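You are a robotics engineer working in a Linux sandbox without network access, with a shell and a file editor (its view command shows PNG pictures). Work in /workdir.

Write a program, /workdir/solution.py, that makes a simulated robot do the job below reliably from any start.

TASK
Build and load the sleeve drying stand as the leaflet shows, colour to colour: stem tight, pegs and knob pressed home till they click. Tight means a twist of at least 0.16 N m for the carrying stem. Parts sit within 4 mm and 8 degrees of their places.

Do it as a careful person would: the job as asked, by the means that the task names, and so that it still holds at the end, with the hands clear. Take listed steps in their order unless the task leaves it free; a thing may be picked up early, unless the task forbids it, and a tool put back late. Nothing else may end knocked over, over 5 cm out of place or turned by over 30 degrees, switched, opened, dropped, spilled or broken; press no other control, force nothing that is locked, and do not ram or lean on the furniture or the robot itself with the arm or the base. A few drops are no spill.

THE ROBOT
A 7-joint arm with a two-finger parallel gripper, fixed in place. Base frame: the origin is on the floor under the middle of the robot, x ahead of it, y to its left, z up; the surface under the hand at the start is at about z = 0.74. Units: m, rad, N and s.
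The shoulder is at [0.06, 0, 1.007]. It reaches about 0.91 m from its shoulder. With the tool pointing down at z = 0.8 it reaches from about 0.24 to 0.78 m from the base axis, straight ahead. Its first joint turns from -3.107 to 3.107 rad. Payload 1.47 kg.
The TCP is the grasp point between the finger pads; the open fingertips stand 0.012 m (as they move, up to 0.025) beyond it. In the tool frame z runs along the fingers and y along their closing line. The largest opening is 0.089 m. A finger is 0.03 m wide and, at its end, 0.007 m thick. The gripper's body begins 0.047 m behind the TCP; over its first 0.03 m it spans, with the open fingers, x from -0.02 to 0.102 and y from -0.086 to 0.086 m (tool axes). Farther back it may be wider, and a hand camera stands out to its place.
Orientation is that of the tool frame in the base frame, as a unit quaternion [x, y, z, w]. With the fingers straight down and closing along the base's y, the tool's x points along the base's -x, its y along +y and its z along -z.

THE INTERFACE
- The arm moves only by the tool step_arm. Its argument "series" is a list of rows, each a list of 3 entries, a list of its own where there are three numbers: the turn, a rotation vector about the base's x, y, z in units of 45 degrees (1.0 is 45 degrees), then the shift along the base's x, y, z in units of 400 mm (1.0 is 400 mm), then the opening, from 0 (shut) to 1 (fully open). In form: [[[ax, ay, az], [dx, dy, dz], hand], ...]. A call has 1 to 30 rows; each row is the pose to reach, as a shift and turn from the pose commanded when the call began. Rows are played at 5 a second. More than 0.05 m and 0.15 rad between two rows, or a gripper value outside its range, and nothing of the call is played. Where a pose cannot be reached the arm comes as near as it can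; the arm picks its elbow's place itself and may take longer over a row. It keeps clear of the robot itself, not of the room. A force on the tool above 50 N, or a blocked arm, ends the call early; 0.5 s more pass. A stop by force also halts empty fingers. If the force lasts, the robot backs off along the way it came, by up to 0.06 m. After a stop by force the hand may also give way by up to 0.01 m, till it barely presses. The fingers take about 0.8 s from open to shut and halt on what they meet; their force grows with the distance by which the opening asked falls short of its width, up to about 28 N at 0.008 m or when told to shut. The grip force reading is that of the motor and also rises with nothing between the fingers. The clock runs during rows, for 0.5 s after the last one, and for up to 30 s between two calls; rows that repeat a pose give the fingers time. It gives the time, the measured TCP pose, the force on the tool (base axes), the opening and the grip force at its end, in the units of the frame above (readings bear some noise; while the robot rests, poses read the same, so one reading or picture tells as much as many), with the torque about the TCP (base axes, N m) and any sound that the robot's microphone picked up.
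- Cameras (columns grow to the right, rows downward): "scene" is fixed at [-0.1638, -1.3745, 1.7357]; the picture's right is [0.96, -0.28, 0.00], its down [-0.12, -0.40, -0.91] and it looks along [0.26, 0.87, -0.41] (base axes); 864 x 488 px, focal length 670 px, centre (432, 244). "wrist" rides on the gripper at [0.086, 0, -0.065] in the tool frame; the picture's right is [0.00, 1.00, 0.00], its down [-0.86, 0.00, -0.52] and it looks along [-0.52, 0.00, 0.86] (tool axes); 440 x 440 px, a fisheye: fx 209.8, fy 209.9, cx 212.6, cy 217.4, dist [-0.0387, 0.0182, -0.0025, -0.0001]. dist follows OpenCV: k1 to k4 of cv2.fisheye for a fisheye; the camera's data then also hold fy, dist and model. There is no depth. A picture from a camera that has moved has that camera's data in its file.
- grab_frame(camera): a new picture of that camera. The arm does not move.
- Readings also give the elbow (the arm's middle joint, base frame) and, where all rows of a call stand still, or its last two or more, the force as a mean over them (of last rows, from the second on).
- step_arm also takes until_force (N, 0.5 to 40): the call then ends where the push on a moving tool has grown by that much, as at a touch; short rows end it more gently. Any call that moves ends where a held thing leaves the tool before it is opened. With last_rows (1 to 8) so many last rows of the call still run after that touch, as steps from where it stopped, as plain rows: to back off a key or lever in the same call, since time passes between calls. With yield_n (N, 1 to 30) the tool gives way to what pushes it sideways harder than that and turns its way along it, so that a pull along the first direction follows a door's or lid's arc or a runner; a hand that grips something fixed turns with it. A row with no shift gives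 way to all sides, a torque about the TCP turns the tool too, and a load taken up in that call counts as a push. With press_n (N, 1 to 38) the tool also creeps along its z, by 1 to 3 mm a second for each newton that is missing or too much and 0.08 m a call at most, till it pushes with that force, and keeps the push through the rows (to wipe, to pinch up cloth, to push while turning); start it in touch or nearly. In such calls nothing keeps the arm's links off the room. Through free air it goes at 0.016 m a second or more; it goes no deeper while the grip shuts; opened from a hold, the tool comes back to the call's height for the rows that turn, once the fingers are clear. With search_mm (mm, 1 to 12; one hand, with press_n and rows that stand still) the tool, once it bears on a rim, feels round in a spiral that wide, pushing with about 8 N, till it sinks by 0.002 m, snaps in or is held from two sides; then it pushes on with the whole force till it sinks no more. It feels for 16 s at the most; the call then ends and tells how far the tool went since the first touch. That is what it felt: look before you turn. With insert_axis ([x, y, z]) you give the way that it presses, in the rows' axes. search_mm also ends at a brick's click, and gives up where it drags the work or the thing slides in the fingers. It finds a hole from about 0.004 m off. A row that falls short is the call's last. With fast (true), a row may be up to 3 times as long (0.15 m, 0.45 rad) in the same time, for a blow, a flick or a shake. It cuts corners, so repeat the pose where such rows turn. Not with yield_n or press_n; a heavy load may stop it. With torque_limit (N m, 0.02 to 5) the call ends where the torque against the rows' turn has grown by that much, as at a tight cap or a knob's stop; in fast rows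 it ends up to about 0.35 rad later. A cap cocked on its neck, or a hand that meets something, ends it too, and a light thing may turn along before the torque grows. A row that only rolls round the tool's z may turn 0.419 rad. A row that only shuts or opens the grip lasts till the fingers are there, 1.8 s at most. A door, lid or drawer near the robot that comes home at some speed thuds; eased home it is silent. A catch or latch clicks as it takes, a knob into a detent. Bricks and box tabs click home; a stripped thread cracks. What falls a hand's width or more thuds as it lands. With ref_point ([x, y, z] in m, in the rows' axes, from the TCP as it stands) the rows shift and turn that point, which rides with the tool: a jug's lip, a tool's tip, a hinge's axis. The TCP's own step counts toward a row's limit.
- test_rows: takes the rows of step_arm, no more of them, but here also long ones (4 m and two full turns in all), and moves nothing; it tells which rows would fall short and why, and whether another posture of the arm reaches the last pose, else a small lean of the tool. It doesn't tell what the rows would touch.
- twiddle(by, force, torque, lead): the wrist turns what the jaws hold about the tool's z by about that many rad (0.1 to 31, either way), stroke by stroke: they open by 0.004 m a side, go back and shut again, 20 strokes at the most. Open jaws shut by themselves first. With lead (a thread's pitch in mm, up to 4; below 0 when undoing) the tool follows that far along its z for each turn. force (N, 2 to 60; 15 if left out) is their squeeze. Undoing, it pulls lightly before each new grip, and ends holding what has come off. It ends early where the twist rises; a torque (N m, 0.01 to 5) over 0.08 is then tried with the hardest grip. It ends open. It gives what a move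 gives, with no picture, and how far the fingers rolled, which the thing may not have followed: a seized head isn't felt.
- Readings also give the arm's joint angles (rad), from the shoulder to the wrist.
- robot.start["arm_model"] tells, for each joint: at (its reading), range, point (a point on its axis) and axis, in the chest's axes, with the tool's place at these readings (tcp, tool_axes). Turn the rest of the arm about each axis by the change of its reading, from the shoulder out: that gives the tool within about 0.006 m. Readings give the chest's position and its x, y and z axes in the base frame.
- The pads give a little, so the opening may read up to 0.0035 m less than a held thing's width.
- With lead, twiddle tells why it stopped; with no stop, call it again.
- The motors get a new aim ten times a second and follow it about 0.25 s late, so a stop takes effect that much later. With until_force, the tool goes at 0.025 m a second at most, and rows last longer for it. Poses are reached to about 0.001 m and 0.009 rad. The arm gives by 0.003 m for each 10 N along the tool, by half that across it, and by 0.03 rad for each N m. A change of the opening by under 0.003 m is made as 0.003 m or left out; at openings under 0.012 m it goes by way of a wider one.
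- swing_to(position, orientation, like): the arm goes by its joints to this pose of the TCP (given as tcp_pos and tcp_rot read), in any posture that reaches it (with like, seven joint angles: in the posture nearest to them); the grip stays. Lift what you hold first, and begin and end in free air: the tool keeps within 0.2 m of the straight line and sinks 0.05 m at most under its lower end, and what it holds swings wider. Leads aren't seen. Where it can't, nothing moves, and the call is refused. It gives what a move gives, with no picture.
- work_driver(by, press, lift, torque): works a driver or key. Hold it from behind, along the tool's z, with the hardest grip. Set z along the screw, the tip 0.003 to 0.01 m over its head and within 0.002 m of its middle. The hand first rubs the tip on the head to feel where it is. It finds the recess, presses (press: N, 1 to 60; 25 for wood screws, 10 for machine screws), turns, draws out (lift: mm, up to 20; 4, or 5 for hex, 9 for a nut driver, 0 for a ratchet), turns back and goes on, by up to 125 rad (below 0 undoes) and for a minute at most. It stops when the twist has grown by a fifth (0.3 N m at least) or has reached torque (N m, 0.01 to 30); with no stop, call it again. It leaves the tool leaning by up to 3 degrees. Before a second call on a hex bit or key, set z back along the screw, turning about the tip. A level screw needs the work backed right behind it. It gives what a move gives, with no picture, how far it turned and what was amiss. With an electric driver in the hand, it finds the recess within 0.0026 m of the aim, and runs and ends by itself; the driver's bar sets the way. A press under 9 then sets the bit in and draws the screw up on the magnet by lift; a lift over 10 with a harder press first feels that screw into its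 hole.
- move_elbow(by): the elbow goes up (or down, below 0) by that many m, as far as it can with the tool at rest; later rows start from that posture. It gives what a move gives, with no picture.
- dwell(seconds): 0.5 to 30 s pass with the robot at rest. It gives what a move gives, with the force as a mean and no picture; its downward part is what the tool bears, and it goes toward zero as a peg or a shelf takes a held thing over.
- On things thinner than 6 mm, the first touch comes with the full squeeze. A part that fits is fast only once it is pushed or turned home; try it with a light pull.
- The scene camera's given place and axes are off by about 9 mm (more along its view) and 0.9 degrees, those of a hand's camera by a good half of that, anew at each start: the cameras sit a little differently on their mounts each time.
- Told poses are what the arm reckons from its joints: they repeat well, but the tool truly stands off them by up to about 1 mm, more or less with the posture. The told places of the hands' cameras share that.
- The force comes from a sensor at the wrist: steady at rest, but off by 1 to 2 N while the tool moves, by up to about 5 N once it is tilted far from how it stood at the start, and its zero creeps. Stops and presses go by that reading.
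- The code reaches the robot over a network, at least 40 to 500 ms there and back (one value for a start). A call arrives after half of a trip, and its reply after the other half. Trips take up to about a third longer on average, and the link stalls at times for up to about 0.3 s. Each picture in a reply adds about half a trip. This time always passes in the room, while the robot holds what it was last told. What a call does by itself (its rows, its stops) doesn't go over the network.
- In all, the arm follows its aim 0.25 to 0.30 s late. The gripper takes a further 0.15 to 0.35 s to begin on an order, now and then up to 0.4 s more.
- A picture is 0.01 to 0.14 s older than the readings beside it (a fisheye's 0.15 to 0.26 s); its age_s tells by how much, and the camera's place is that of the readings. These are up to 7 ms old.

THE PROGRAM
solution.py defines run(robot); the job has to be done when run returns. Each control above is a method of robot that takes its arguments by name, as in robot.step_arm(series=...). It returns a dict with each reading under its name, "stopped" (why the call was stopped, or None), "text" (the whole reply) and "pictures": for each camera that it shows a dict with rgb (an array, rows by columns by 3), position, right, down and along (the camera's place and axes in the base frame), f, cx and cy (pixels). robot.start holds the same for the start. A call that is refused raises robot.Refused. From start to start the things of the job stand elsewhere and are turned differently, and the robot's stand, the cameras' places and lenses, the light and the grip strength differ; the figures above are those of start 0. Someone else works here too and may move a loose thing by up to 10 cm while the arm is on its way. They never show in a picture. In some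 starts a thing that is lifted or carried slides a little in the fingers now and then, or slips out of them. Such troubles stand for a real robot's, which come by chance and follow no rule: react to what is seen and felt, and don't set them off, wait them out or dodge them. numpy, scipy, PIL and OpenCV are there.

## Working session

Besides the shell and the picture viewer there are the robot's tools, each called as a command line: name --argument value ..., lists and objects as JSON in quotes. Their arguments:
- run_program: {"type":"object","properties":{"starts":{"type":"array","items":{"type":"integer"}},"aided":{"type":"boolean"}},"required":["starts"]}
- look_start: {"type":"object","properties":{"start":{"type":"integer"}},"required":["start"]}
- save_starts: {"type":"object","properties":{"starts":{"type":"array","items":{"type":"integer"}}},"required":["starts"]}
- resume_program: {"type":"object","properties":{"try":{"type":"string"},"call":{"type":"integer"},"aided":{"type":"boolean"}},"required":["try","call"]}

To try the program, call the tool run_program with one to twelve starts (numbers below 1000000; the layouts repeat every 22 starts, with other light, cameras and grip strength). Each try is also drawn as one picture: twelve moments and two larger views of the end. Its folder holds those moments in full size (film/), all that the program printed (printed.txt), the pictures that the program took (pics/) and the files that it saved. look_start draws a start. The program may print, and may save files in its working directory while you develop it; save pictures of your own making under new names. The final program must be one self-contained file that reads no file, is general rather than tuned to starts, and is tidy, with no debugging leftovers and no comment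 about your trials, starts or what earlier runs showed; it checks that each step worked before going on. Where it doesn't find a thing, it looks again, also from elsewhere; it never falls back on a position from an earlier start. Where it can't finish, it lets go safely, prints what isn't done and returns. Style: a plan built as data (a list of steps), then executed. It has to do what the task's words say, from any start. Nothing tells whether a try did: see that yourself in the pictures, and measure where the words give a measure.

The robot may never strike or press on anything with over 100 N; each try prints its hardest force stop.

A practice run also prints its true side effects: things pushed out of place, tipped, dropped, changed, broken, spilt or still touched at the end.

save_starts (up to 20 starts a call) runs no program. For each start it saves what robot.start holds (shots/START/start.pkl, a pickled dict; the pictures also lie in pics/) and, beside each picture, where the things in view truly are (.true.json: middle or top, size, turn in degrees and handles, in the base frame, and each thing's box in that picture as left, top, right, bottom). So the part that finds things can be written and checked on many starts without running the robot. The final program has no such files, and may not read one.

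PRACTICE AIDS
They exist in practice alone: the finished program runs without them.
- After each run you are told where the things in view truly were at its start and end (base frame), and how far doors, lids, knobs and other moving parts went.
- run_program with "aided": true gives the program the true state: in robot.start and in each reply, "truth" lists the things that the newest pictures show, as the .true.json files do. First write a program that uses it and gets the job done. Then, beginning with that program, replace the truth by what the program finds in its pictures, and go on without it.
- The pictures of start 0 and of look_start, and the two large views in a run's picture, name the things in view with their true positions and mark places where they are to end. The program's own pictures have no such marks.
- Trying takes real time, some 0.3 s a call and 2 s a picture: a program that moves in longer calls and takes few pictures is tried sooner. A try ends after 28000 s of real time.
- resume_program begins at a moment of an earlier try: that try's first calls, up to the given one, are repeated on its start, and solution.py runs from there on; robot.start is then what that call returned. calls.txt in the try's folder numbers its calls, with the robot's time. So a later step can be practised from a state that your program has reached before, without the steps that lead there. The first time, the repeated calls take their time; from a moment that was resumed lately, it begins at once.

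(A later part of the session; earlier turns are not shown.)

View /workdir/v/end025.png

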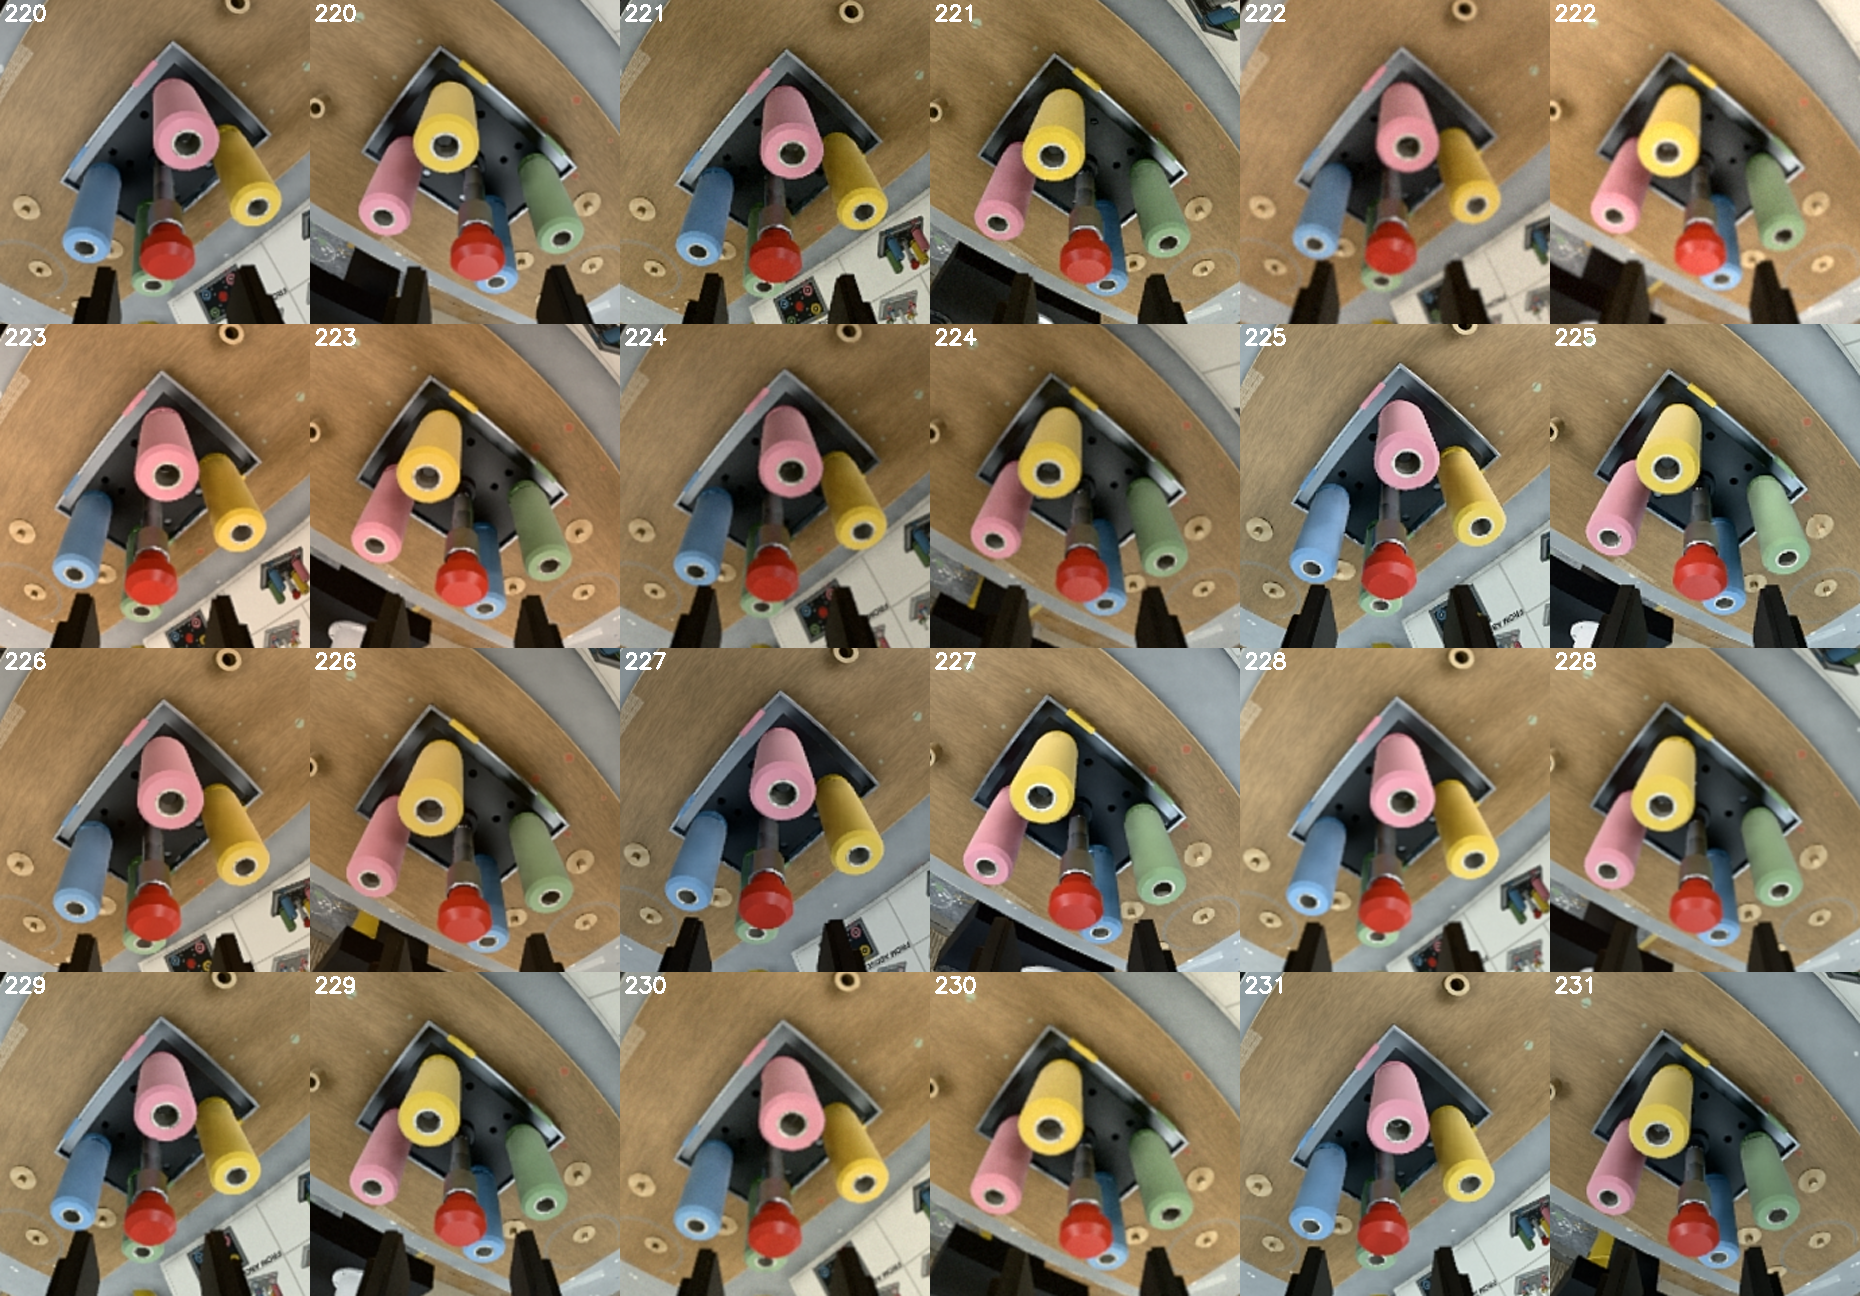

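run_program --starts '[232,233,234,235,236,237,238,239,240,241]'

```text
start 232: the program ran to its end; ended at 828 s after 471 calls; force stops 0; side effects: none; picture: runs/026_start232/film.png
truly, at the start (base frame, m): drain plate middle [0.573, 0.507, 0.759], turned -114.0 degrees; pink drip collar middle [0.332, 0.279, 0.754], turned 54.0 degrees; pink washed sleeve middle [0.344, -0.156, 0.801], turned -41.0 degrees; blue drip collar middle [0.377, 0.48, 0.754], turned -95.0 degrees; blue washed sleeve middle [0.606, -0.015, 0.799], turned -117.0 degrees; yellow drip collar middle [0.608, 0.221, 0.754], turned -102.0 degrees; yellow washed sleeve middle [0.52, -0.129, 0.799], turned -29.0 degrees; green drip collar middle [0.388, 0.581, 0.751], turned -101.0 degrees; green washed sleeve middle [0.322, 0.016, 0.799], turned -20.0 degrees; carrying stem middle [0.585, -0.17, 0.807], turned -90.0 degrees; red knob middle [0.367, 0.133, 0.764], turned 151.0 degrees; drying peg middle [0.445, 0.515, 0.806], turned -90.0 degrees; drying peg middle [0.445, 0.457, 0.806], turned -90.0 degrees; drying peg middle [0.445, 0.399, 0.806], turned -90.0 degrees; drying peg middle [0.445, 0.341, 0.806], turned -90.0 degrees; drying stand foot middle [0.5, 0.17, 0.776], turned -90.0 degrees
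truly, at the end (base frame, m): drain plate middle [0.499, 0.17, 0.781], turned -90.0 degrees; pink drip collar middle [0.464, 0.228, 0.781], turned 16.0 degrees; pink washed sleeve middle [0.466, 0.227, 0.836], turned 19.0 degrees; blue washed sleeve middle [0.464, 0.112, 0.836], turned -42.0 degrees; yellow washed sleeve middle [0.536, 0.228, 0.836], turned 31.0 degrees; green drip collar middle [0.536, 0.111, 0.781], turned -111.0 degrees; green washed sleeve middle [0.538, 0.111, 0.836], turned -50.0 degrees; carrying stem middle [0.5, 0.17, 0.846], turned -23.0 degrees; red knob middle [0.5, 0.17, 0.907], turned -173.0 degrees; drying peg middle [0.464, 0.112, 0.815], turned -106.0 degrees; drying stand foot middle [0.5, 0.17, 0.776], turned -90.0 degrees; drying stand work board middle [0.47, 0.17, 0.754], turned -90.0 degrees; drying stand leaflet middle [0.81, 0.15, 0.873], turned -97.0 degrees; green touch-up pot middle [0.697, 0.44, 0.775], turned -90.0 degrees
The stand is built and loaded.

start 233: the program ran to its end; ended at 1144 s after 522 calls; force stops 0; side effects: none; picture: runs/026_start233/film.png
truly, at the start (base frame, m): drain plate middle [0.555, 0.34, 0.759], turned -90.0 degrees; pink drip collar middle [0.329, 0.063, 0.754], turned -2.0 degrees; pink washed sleeve middle [0.339, -0.17, 0.799], turned 121.0 degrees; blue drip collar middle [0.293, 0.353, 0.751], turned 90.0 degrees; blue washed sleeve middle [0.523, -0.136, 0.8], turned 92.0 degrees; yellow drip collar middle [0.609, 0.214, 0.754], turned 87.0 degrees; yellow washed sleeve middle [0.434, -0.258, 0.799], turned -109.0 degrees; green drip collar middle [0.426, 0.467, 0.754], turned 64.0 degrees; green washed sleeve middle [0.638, 0.068, 0.799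], turned -75.0 degrees; carrying stem middle [0.585, -0.27, 0.807], turned -90.0 degrees; red knob middle [0.366, -0.033, 0.764], turned 12.0 degrees; drying peg middle [0.445, 0.415, 0.806], turned -90.0 degrees; drying peg middle [0.445, 0.357, 0.806], turned -90.0 degrees; drying peg middle [0.445, 0.299, 0.806], turned -90.0 degrees; drying peg middle [0.445, 0.241, 0.806], turned -90.0 degrees; drying stand foot middle [0.5, 0.07, 0.776], turned -90.0 degrees
truly, at the end (base frame, m): drain plate middle [0.499, 0.07, 0.781], turned -89.0 degrees; pink drip collar middle [0.463, 0.128, 0.781], turned -18.0 degrees; pink washed sleeve middle [0.465, 0.129, 0.836], turned -179.0 degrees; blue drip collar middle [0.464, 0.012, 0.781], turned -20.0 degrees; blue washed sleeve middle [0.463, 0.013, 0.836], turned 94.0 degrees; yellow washed sleeve middle [0.537, 0.127, 0.836], turned -49.0 degrees; green drip collar middle [0.536, 0.013, 0.781], turned -49.0 degrees; green washed sleeve middle [0.535, 0.013, 0.836], turned -60.0 degrees; carrying stem middle [0.499, 0.07, 0.846], turned 83.0 degrees; red knob middle [0.499, 0.07, 0.907], turned 60.0 degrees; drying peg middle [0.463, 0.012, 0.815], turned -151.0 degrees; drying stand foot middle [0.499, 0.07, 0.776], turned -90.0 degrees; drying stand work board middle [0.47, 0.07, 0.754], turned -90.0 degrees; drying stand leaflet middle [0.787, 0.039, 0.873], turned -91.0 degrees; green touch-up pot middle [0.697, 0.34, 0.775], turned -90.0 degrees
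knob: the knob is not where it was
The stand is built and loaded.

start 234: the program ran to its end; ended at 1048 s after 530 calls; force stops 0; side effects: none; picture: runs/026_start234/film.png
truly, at the start (base frame, m): drain plate middle [0.607, 0.416, 0.759], turned -90.0 degrees; pink drip collar middle [0.426, 0.218, 0.754], turned 101.0 degrees; pink washed sleeve middle [0.597, -0.099, 0.799], turned -25.0 degrees; blue washed sleeve middle [0.379, -0.003, 0.799], turned -166.0 degrees; yellow drip collar middle [0.66, 0.033, 0.754], turned 178.0 degrees; yellow washed sleeve middle [0.548, -0.257, 0.79], turned -86.0 degrees; green washed sleeve middle [0.46, -0.01, 0.802], turned -90.0 degrees; carrying stem middle [0.635, -0.17, 0.807], turned -90.0 degrees; red knob middle [0.398, 0.142, 0.764], turned -14.0 degrees; drying peg middle [0.495, 0.457, 0.806], turned -90.0 degrees; drying peg middle [0.495, 0.399, 0.806], turned -90.0 degrees; drying peg middle [0.495, 0.341, 0.806], turned -90.0 degrees
truly, at the end (base frame, m): drain plate middle [0.55, 0.17, 0.781], turned -91.0 degrees; pink drip collar middle [0.513, 0.227, 0.781], turned 135.0 degrees; pink washed sleeve middle [0.516, 0.229, 0.836], turned 35.0 degrees; blue drip collar middle [0.513, 0.112, 0.781], turned 138.0 degrees; blue washed sleeve middle [0.515, 0.113, 0.836], turned -45.0 degrees; yellow washed sleeve middle [0.587, 0.227, 0.836], turned -56.0 degrees; green drip collar middle [0.586, 0.112, 0.781], turned -44.0 degrees; green washed sleeve middle [0.586, 0.111, 0.836], turned -45.0 degrees; carrying stem middle [0.55, 0.17, 0.846], turned -26.0 degrees; red knob middle [0.55, 0.17, 0.907], turned -44.0 degrees; drying peg middle [0.514, 0.112,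 0.815], turned 90.0 degrees; drying stand foot middle [0.55, 0.17, 0.776], turned -90.0 degrees; drying stand work board middle [0.52, 0.17, 0.754], turned -90.0 degrees; drying stand leaflet middle [0.879, 0.13, 0.873], turned -90.0 degrees; green touch-up pot middle [0.747, 0.44, 0.775], turned -90.0 degrees
plate: the plate is not where it was
The stand is built and loaded.

start 235: the program ran to its end; ended at 1039 s after 550 calls; force stops 0; side effects: none; picture: runs/026_start235/film.png
truly, at the start (base frame, m): drain plate middle [0.654, 0.527, 0.759], turned -64.0 degrees; pink drip collar middle [0.614, 0.333, 0.754], turned 61.0 degrees; pink washed sleeve middle [0.697, -0.038, 0.799], turned 152.0 degrees; blue drip collar middle [0.384, 0.445, 0.75], turned 91.0 degrees; blue washed sleeve middle [0.615, -0.027, 0.8], turned 8.0 degrees; yellow drip collar middle [0.406, 0.241, 0.754], turned 115.0 degrees; yellow washed sleeve middle [0.539, -0.172, 0.799], turned -120.0 degrees; green drip collar middle [0.492, 0.436, 0.754], turned 170.0 degrees; green washed sleeve middle [0.469, -0.015, 0.799], turned -69.0 degrees; carrying stem middle [0.685, -0.17, 0.807], turned -90.0 degrees; red knob middle [0.418, 0.057, 0.764], turned 147.0 degrees; drying peg middle [0.545, 0.515, 0.806], turned -90.0 degrees; drying peg middle [0.545, 0.457, 0.806], turned -90.0 degrees; drying peg middle [0.545, 0.399, 0.806], turned -90.0 degrees; drying peg middle [0.545, 0.341, 0.806], turned -90.0 degrees; drying stand work board middle [0.57, 0.17, 0.754], turned -90.0 degrees
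truly, at the end (base frame, m): drain plate middle [0.6, 0.171, 0.781], turned -89.0 degrees; pink drip collar middle [0.564, 0.228, 0.781], turned -79.0 degrees; pink washed sleeve middle [0.566, 0.228, 0.836], turned -163.0 degrees; blue drip collar middle [0.564, 0.112, 0.781], turned -4.0 degrees; blue washed sleeve middle [0.565, 0.113, 0.836], turned 151.0 degrees; yellow washed sleeve middle [0.637, 0.227, 0.836], turned -90.0 degrees; green drip collar middle [0.636, 0.113, 0.781], turned -147.0 degrees; green washed sleeve middle [0.637, 0.112, 0.836], turned -24.0 degrees; carrying stem middle [0.6, 0.17, 0.846], turned -21.0 degrees; red knob middle [0.6, 0.17, 0.907], turned 103.0 degrees; drying peg middle [0.564, 0.112, 0.815], turned -90.0 degrees; drying stand foot middle [0.6, 0.17, 0.776], turned -90.0 degrees; drying stand work board middle [0.57, 0.17, 0.754], turned -90.0 degrees; drying stand leaflet middle [0.928, 0.137, 0.873], turned -88.0 degrees; green touch-up pot middle [0.797, 0.44, 0.775], turned -90.0 degrees
plate: the plate is not on its seat
The stand is built and loaded.

start 236: the program ran to its end; ended at 905 s after 464 calls; force stops 0; side effects: none; picture: runs/026_start236/film.png
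truly, at the start (base frame, m): drain plate middle [0.478, 0.456, 0.759], turned -89.0 degrees; pink drip collar middle [0.559, 0.288, 0.754], turned -85.0 degrees; pink washed sleeve middle [0.276, -0.054, 0.799], turned 168.0 degrees; blue drip collar middle [0.323, 0.601, 0.754], turned -87.0 degrees; blue washed sleeve middle [0.275, 0.0, 0.768], turned -66.0 degrees; yellow drip collar middle [0.324, 0.094, 0.754], turned -65.0 degrees; yellow washed sleeve middle [0.587, -0.204, 0.79], turned 47.0 degrees; green drip collar middle [0.512, 0.602, 0.754], turned -16.0 degrees; green washed sleeve middle [0.408, 0.024, 0.799], turned 149.0 degrees; carrying stem middle [0.535, -0.12, 0.807], turned -90.0 degrees; red knob middle [0.297, 0.36, 0.764], turned 158.0 degrees; drying peg middle [0.395, 0.565, 0.806], turned -90.0 degrees; drying peg middle [0.395, 0.507, 0.806], turned -90.0 degrees; drying peg middle [0.395, 0.449, 0.806], turned -90.0 degrees; drying peg middle [0.395, 0.391, 0.806], turned -90.0 degrees; drying stand work board middle [0.42, 0.22, 0.754], turned -90.0 degrees
truly, at the end (base frame, m): drain plate middle [0.45, 0.22, 0.781], turned -90.0 degrees; pink drip collar middle [0.415, 0.277, 0.781], turned 109.0 degrees; pink washed sleeve middle [0.414, 0.279, 0.836], turned -87.0 degrees; blue drip collar middle [0.415, 0.162, 0.781], turned -62.0 degrees; blue washed sleeve middle [0.414, 0.162, 0.836], turned -55.0 degrees; yellow washed sleeve middle [0.487, 0.277, 0.836], turned 137.0 degrees; green drip collar middle [0.487, 0.161, 0.781], turned 6.0 degrees; green washed sleeve middle [0.487, 0.163, 0.836], turned 149.0 degrees; carrying stem middle [0.45, 0.22, 0.846], turned -11.0 degrees; red knob middle [0.45, 0.22, 0.907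], turned 144.0 degrees; drying peg middle [0.414, 0.162, 0.815], turned 75.0 degrees; drying stand foot middle [0.45, 0.22, 0.776], turned -90.0 degrees; drying stand work board middle [0.42, 0.22, 0.754], turned -90.0 degrees; drying stand leaflet middle [0.718, 0.144, 0.873], turned -91.0 degrees; green touch-up pot middle [0.647, 0.49, 0.775], turned -90.0 degrees
The stand is built and loaded.

start 237: the program ran to its end; ended at 1095 s after 610 calls; force stops 0; side effects: none; picture: runs/026_start237/film.png
truly, at the start (base frame, m): drain plate middle [0.488, 0.304, 0.759], turned 93.0 degrees; pink drip collar middle [0.335, 0.23, 0.754], turned -120.0 degrees; pink washed sleeve middle [0.265, -0.253, 0.799], turned 98.0 degrees; blue drip collar middle [0.266, 0.319, 0.754], turned 71.0 degrees; blue washed sleeve middle [0.583, -0.06, 0.799], turned -116.0 degrees; yellow drip collar middle [0.258, 0.239, 0.754], turned 57.0 degrees; yellow washed sleeve middle [0.463, -0.24, 0.8], turned 100.0 degrees; green drip collar middle [0.333, 0.316, 0.754], turned 89.0 degrees; green washed sleeve middle [0.267, -0.095, 0.799], turned -146.0 degrees; carrying stem middle [0.535, -0.27, 0.807], turned -90.0 degrees; red knob middle [0.336, 0.015, 0.764], turned -40.0 degrees; drying peg middle [0.395, 0.415, 0.806], turned -90.0 degrees; drying peg middle [0.395, 0.357, 0.806], turned -90.0 degrees; drying peg middle [0.395, 0.299, 0.806], turned -90.0 degrees; drying peg middle [0.395, 0.241, 0.806], turned -90.0 degrees
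truly, at the end (base frame, m): drain plate middle [0.45, 0.071, 0.781], turned 90.0 degrees; pink drip collar middle [0.413, 0.128, 0.781], turned -163.0 degrees; pink washed sleeve middle [0.414, 0.129, 0.836], turned -127.0 degrees; blue drip collar middle [0.413, 0.012, 0.781], turned -55.0 degrees; blue washed sleeve middle [0.414, 0.013, 0.836], turned -132.0 degrees; yellow washed sleeve middle [0.487, 0.127, 0.836], turned 96.0 degrees; green drip collar middle [0.486, 0.013, 0.781], turned -156.0 degrees; green washed sleeve middle [0.486, 0.012, 0.836], turned -146.0 degrees; carrying stem middle [0.449, 0.07, 0.846], turned -84.0 degrees; red knob middle [0.449, 0.07, 0.907], turned -56.0 degrees; drying peg middle [0.414, 0.012, 0.815], turned 76.0 degrees; drying stand foot middle [0.449, 0.07, 0.776], turned -90.0 degrees; drying stand work board middle [0.42, 0.07, 0.754], turned -90.0 degrees; drying stand leaflet middle [0.752, 0.031, 0.873], turned -82.0 degrees; green touch-up pot middle [0.647, 0.34, 0.775], turned -90.0 degrees
peg at the blue mark: the peg left the fingers
collar at the yellow mark: the fingers did not close on the yellow collar as expected
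sleeve at the blue mark: the blue sleeve left the fingers
The stand is built and loaded.

start 238: the program ran to its end; ended at 810 s after 448 calls; force stops 0; side effects: none; picture: runs/026_start238/film.png
truly, at the start (base frame, m): drain plate middle [0.555, 0.29, 0.759], turned -90.0 degrees; pink drip collar middle [0.394, 0.182, 0.754], turned 92.0 degrees; pink washed sleeve middle [0.598, -0.24, 0.799], turned 33.0 degrees; blue washed sleeve middle [0.592, -0.144, 0.799], turned -114.0 degrees; yellow drip collar middle [0.315, 0.105, 0.754], turned 164.0 degrees; yellow washed sleeve middle [0.49, -0.402, 0.79], turned 109.0 degrees; green drip collar middle [0.305, 0.28, 0.754], turned 139.0 degrees; green washed sleeve middle [0.635, 0.036, 0.799], turned 61.0 degrees; carrying stem middle [0.585, -0.32, 0.807], turned -90.0 degrees; red knob middle [0.347, 0.002, 0.764], turned 127.0 degrees; drying peg middle [0.445, 0.365, 0.806], turned -90.0 degrees; drying peg middle [0.445, 0.307, 0.806], turned -90.0 degrees; drying peg middle [0.445, 0.249, 0.806], turned -90.0 degrees; drying peg middle [0.445, 0.191, 0.806], turned -90.0 degrees
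truly, at the end (base frame, m): drain plate middle [0.5, 0.02, 0.781], turned -90.0 degrees; pink drip collar middle [0.463, 0.077, 0.781], turned 99.0 degrees; pink washed sleeve middle [0.464, 0.077, 0.836], turned 89.0 degrees; blue drip collar middle [0.464, -0.038, 0.781], turned -39.0 degrees; blue washed sleeve middle [0.464, -0.037, 0.836], turned -53.0 degrees; yellow washed sleeve middle [0.537, 0.079, 0.836], turned 109.0 degrees; green drip collar middle [0.536, -0.038, 0.781], turned -69.0 degrees; green washed sleeve middle [0.536, -0.038, 0.836], turned 46.0 degrees; carrying stem middle [0.5, 0.02, 0.846], turned -10.0 degrees; red knob middle [0.5, 0.02, 0.907], turned 97.0 degrees; drying peg middle [0.464, -0.038, 0.815], turned -135.0 degrees; drying stand foot middle [0.5, 0.02, 0.776], turned -90.0 degrees; drying stand work board middle [0.47, 0.02, 0.754], turned -90.0 degrees; drying stand leaflet middle [0.792, -0.013, 0.873], turned -94.0 degrees; green touch-up pot middle [0.697, 0.29, 0.775], turned -90.0 degrees
The stand is built and loaded.

start 239: the program ran to its end; ended at 897 s after 479 calls; force stops 0; side effects: none; picture: runs/026_start239/film.png
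truly, at the start (base frame, m): drain plate middle [0.612, 0.586, 0.759], turned 176.0 degrees; pink drip collar middle [0.41, 0.327, 0.754], turned 132.0 degrees; pink washed sleeve middle [0.491, -0.101, 0.799], turned 1.0 degrees; blue drip collar middle [0.435, 0.523, 0.754], turned 11.0 degrees; blue washed sleeve middle [0.744, 0.26, 0.783], turned -28.0 degrees; yellow drip collar middle [0.576, 0.383, 0.754], turned -78.0 degrees; yellow washed sleeve middle [0.531, -0.159, 0.799], turned -17.0 degrees; green drip collar middle [0.372, 0.545, 0.754], turned -179.0 degrees; green washed sleeve middle [0.648, 0.054, 0.799], turned -93.0 degrees; carrying stem middle [0.635, -0.12, 0.807], turned -90.0 degrees; red knob middle [0.38, 0.092, 0.764], turned -98.0 degrees; drying peg middle [0.495, 0.565, 0.806], turned -90.0 degrees; drying peg middle [0.495, 0.507, 0.806], turned -90.0 degrees; drying peg middle [0.495, 0.449, 0.806], turned -90.0 degrees; drying peg middle [0.495, 0.391, 0.806], turned -90.0 degrees; drying stand work board middle [0.52, 0.22, 0.754], turned -90.0 degrees
truly, at the end (base frame, m): drain plate middle [0.549, 0.221, 0.781], turned 90.0 degrees; pink drip collar middle [0.514, 0.278, 0.781], turned 140.0 degrees; pink washed sleeve middle [0.516, 0.277, 0.836], turned 106.0 degrees; blue washed sleeve middle [0.514, 0.162, 0.836], turned 14.0 degrees; yellow washed sleeve middle [0.586, 0.277, 0.836], turned -2.0 degrees; green drip collar middle [0.586, 0.162, 0.781], turned -16.0 degrees; green washed sleeve middle [0.586, 0.162, 0.836], turned -78.0 degrees; carrying stem middle [0.55, 0.22, 0.846], turned -25.0 degrees; red knob middle [0.55, 0.22, 0.907], turned -51.0 degrees; drying peg middle [0.514, 0.162, 0.815],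 turned -90.0 degrees; drying stand foot middle [0.55, 0.22, 0.776], turned -90.0 degrees; drying stand work board middle [0.52, 0.22, 0.754], turned -90.0 degrees; drying stand leaflet middle [0.864, 0.172, 0.873], turned -88.0 degrees; green touch-up pot middle [0.747, 0.49, 0.775], turned -90.0 degrees
The stand is built and loaded.

start 240: the program ran to its end; ended at 949 s after 494 calls; force stops 0; side effects: none; picture: runs/026_start240/film.png
truly, at the start (base frame, m): drain plate middle [0.661, 0.425, 0.759], turned -59.0 degrees; pink drip collar middle [0.431, 0.229, 0.754], turned 178.0 degrees; pink washed sleeve middle [0.619, -0.278, 0.799], turned 126.0 degrees; blue drip collar middle [0.391, 0.496, 0.751], turned 13.0 degrees; blue washed sleeve middle [0.798, -0.013, 0.781], turned -83.0 degrees; yellow drip collar middle [0.431, 0.061, 0.754], turned -158.0 degrees; yellow washed sleeve middle [0.657, -0.11, 0.799], turned 156.0 degrees; green drip collar middle [0.469, 0.53, 0.751], turned 35.0 degrees; green washed sleeve middle [0.411, -0.074, 0.799], turned -1.0 degrees; carrying stem middle [0.685, -0.22, 0.807], turned -90.0 degrees; red knob middle [0.601, 0.262, 0.764], turned -48.0 degrees; drying peg middle [0.545, 0.465, 0.806], turned -90.0 degrees; drying peg middle [0.545, 0.407, 0.806], turned -90.0 degrees; drying peg middle [0.545, 0.349, 0.806], turned -90.0 degrees; drying peg middle [0.545, 0.291, 0.806], turned -90.0 degrees; drying stand work board middle [0.57, 0.12, 0.754], turned -90.0 degrees
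truly, at the end (base frame, m): drain plate middle [0.6, 0.12, 0.781], turned -90.0 degrees; pink drip collar middle [0.562, 0.178, 0.781], turned 66.0 degrees; pink washed sleeve middle [0.565, 0.178, 0.836], turned -114.0 degrees; blue drip collar middle [0.564, 0.061, 0.781], turned -126.0 degrees; blue washed sleeve middle [0.564, 0.063, 0.836], turned -81.0 degrees; yellow drip collar middle [0.636, 0.178, 0.781], turned 55.0 degrees; yellow washed sleeve middle [0.636, 0.178, 0.836], turned -174.0 degrees; green drip collar middle [0.635, 0.061, 0.781], turned 60.0 degrees; green washed sleeve middle [0.636, 0.063, 0.836], turned -31.0 degrees; carrying stem middle [0.599, 0.12, 0.846], turned -38.0 degrees; red knob middle [0.599, 0.12, 0.907], turned -47.0 degrees; drying peg middle [0.564, 0.062, 0.815], turned -151.0 degrees; drying stand foot middle [0.599, 0.12, 0.776], turned -90.0 degrees; drying stand work board middle [0.57, 0.12, 0.754], turned -90.0 degrees; drying stand leaflet middle [0.923, 0.08, 0.873], turned -91.0 degrees; green touch-up pot middle [0.797, 0.39, 0.775], turned -90.0 degrees
The stand is built and loaded.

start 241: the program ran to its end; ended at 1283 s after 595 calls; force stops 0; side effects: none; picture: runs/026_start241/film.png
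truly, at the start (base frame, m): drain plate middle [0.628, 0.386, 0.759], turned -97.0 degrees; pink drip collar middle [0.579, 0.184, 0.754], turned -144.0 degrees; pink washed sleeve middle [0.592, -0.228, 0.799], turned -46.0 degrees; blue drip collar middle [0.413, 0.263, 0.754], turned -124.0 degrees; blue washed sleeve middle [0.44, -0.188, 0.801], turned -108.0 degrees; yellow drip collar middle [0.392, 0.061, 0.754], turned -72.0 degrees; yellow washed sleeve middle [0.402, -0.376, 0.799], turned -108.0 degrees; green drip collar middle [0.442, 0.43, 0.751], turned 69.0 degrees; green washed sleeve middle [0.379, -0.181, 0.799], turned -58.0 degrees; carrying stem middle [0.635, -0.32, 0.807], turned -90.0 degrees; red knob middle [0.371, -0.056, 0.764], turned 83.0 degrees; drying peg middle [0.495, 0.365, 0.806], turned -90.0 degrees; drying peg middle [0.495, 0.307, 0.806], turned -90.0 degrees; drying peg middle [0.495, 0.249, 0.806], turned -90.0 degrees; drying peg middle [0.495, 0.191, 0.806], turned -90.0 degrees; drying stand foot middle [0.55, 0.02, 0.776], turned -90.0 degrees
truly, at the end (base frame, m): drain plate middle [0.55, 0.02, 0.781], turned 90.0 degrees; pink drip collar middle [0.514, 0.077, 0.781], turned -162.0 degrees; pink washed sleeve middle [0.515, 0.079, 0.836], turned 28.0 degrees; blue drip collar middle [0.514, -0.038, 0.781], turned -71.0 degrees; blue washed sleeve middle [0.515, -0.037, 0.836], turned 34.0 degrees; yellow washed sleeve middle [0.585, 0.076, 0.836], turned -16.0 degrees; green drip collar middle [0.586, -0.038, 0.781], turned 63.0 degrees; green washed sleeve middle [0.587, -0.038, 0.836], turned 17.0 degrees; carrying stem middle [0.55, 0.02, 0.846], turned 2.0 degrees; red knob middle [0.55, 0.02,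 0.907], turned 113.0 degrees; drying peg middle [0.514, -0.038, 0.815], turned -134.0 degrees; drying stand foot middle [0.55, 0.02, 0.776], turned -90.0 degrees; drying stand work board middle [0.52, 0.02, 0.754], turned -90.0 degrees; drying stand leaflet middle [0.848, -0.037, 0.873], turned -96.0 degrees; green touch-up pot middle [0.747, 0.29, 0.775], turned -90.0 degrees
truly, parts that move: battery pack A latch turns from 0 (shut) to 60 (open) degrees: 0 at the start, 0 to 0 on the way, 0 at the end
stem: the stem left the fingers
stem: the stem left the fingers
The stand is built and loaded.
```

```bash
cd /workdir && python3 - <<'E'
import glob, cv2, numpy as np
tiles=[]
for s in range(232,242):
    p=sorted(glob.glob(f'runs/026_start{s}/pics/*wrist.png'), key=lambda f:int(f.split('/')[-1].split('_')[0]))
    for f in (p[-4],p[-3]):
        im=cv2.resize(cv2.imread(f)[50:290,100:330],(310,324),interpolation=cv2.INTER_CUBIC)
        cv2.putText(im,str(s),(4,20),0,0.7,(255,255,255),2); tiles.append(im)
cv2.imwrite('v/end026.png',np.vstack([np.hstack(tiles[k:k+4]) for k in range(0,20,4)]))
E
for s in $(seq 232 241); do echo $s $(grep -c twiddle runs/026_start$s/calls.txt) $(cmp runs/026_start$s/solution.py solution.py && echo same); done; cat runs/02[56]_start*/printed.txt | sort | uniq -c; grep -n "open(\|import \|pickle\|truth" solution.py
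```

```text
232 3 same
233 3 same
234 3 same
235 3 same
236 3 same
237 3 same
238 3 same
239 3 same
240 3 same
241 3 same
     22 The stand is built and loaded.
      1 collar at the green mark: the green collar is not where it was
      1 collar at the yellow mark: the fingers did not close on the yellow collar as expected
      1 knob: the fingers did not close on the knob as expected
      3 knob: the knob is not where it was
      1 peg at the blue mark: the peg left the fingers
      1 peg at the pink mark: the peg left the fingers
      1 plate: the plate is not on its seat
      2 plate: the plate is not where it was
      1 sleeve at the blue mark: the blue sleeve left the fingers
      1 sleeve at the yellow mark: the yellow sleeve left the fingers
      2 stem: the stem left the fingers
8:from contextlib import suppress
9:from copy import copy
10:from dataclasses import dataclass, field
11:from functools import lru_cache
12:from itertools import chain, compress, permutations, product
14:import cv2
15:import numpy as np
16:from numpy.linalg import inv, norm
17:from scipy.ndimage import map_coordinates
18:from scipy.optimize import least_squares
19:from scipy.spatial.transform import Rotation
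```

View /workdir/v/end026.png

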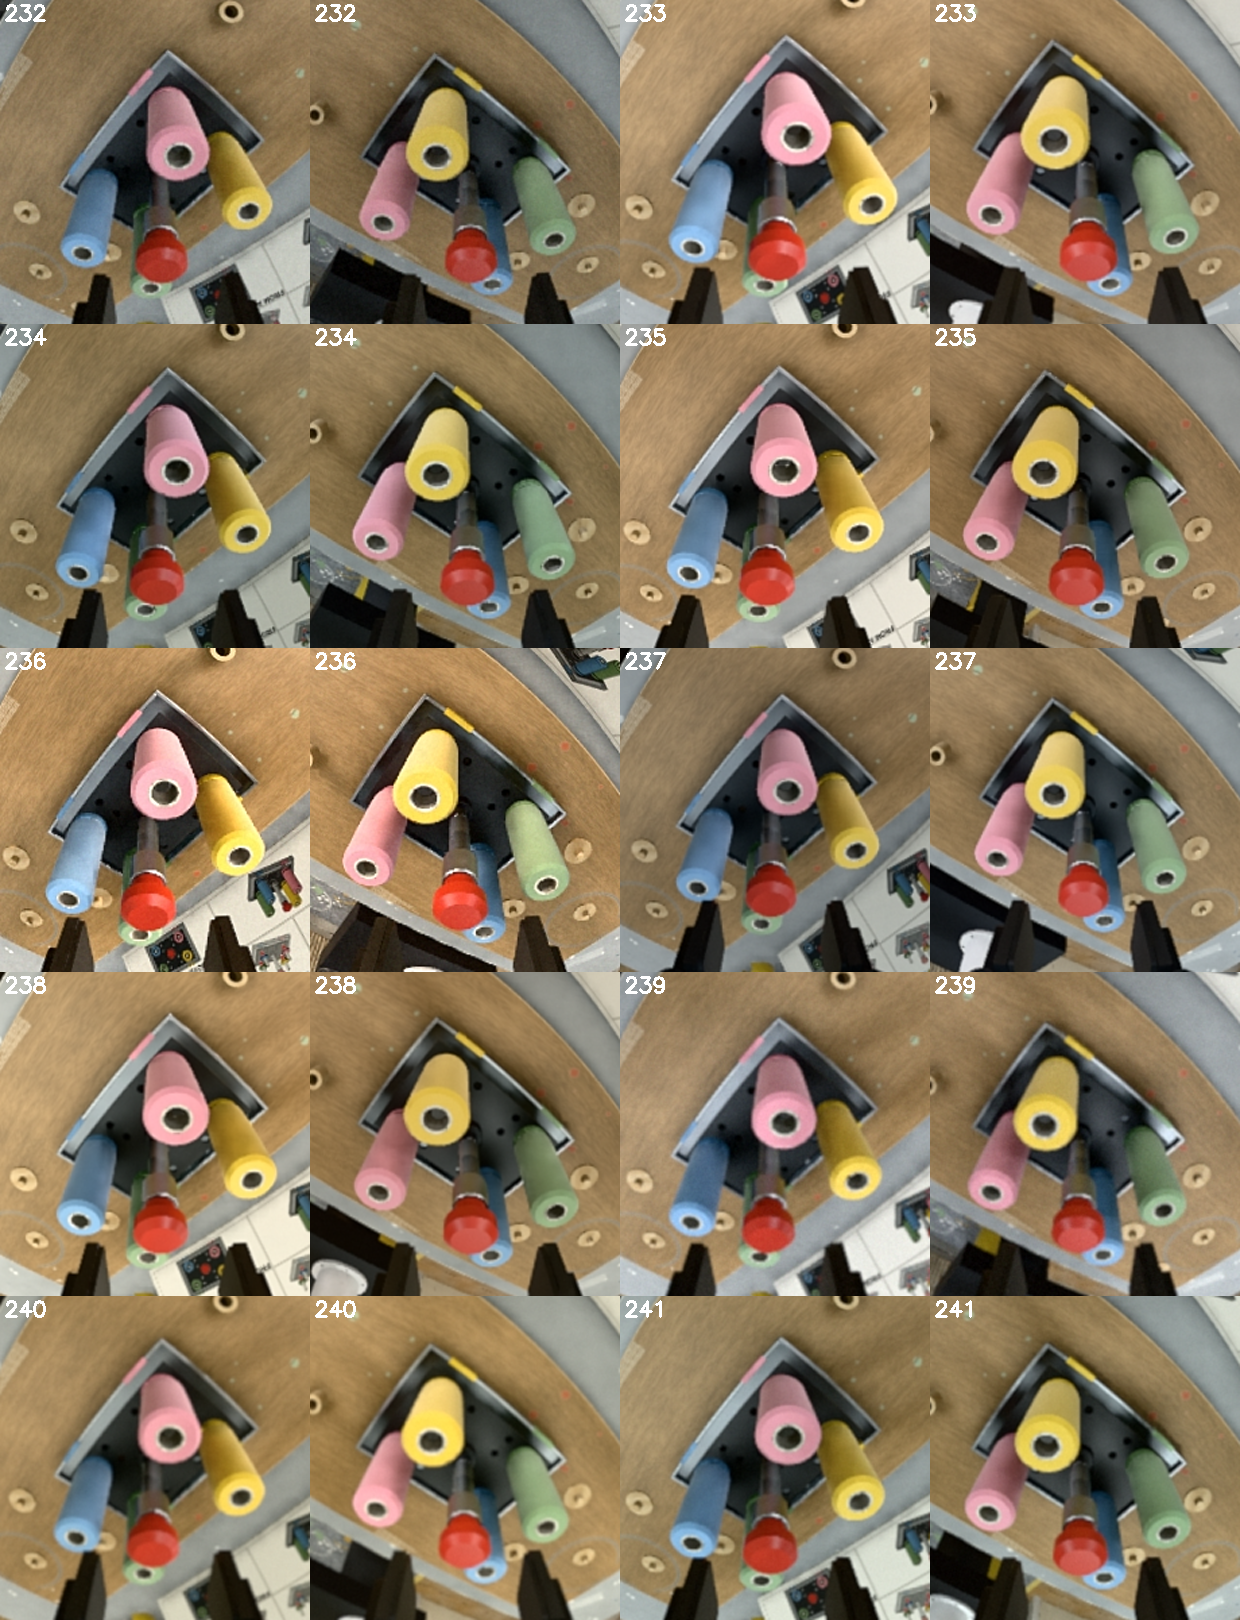

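View /workdir/runs/026_start241/film.png

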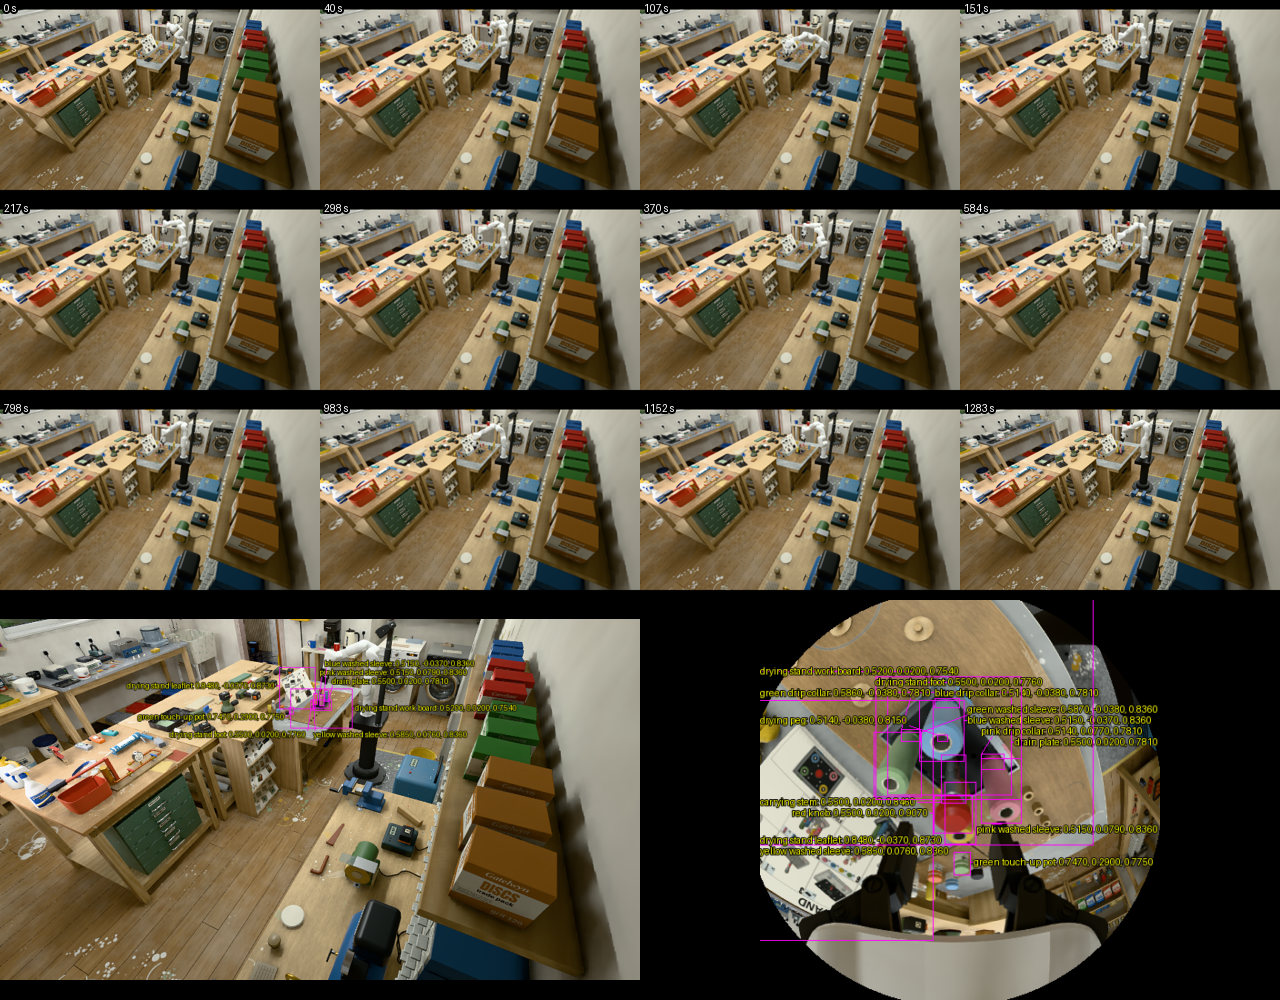

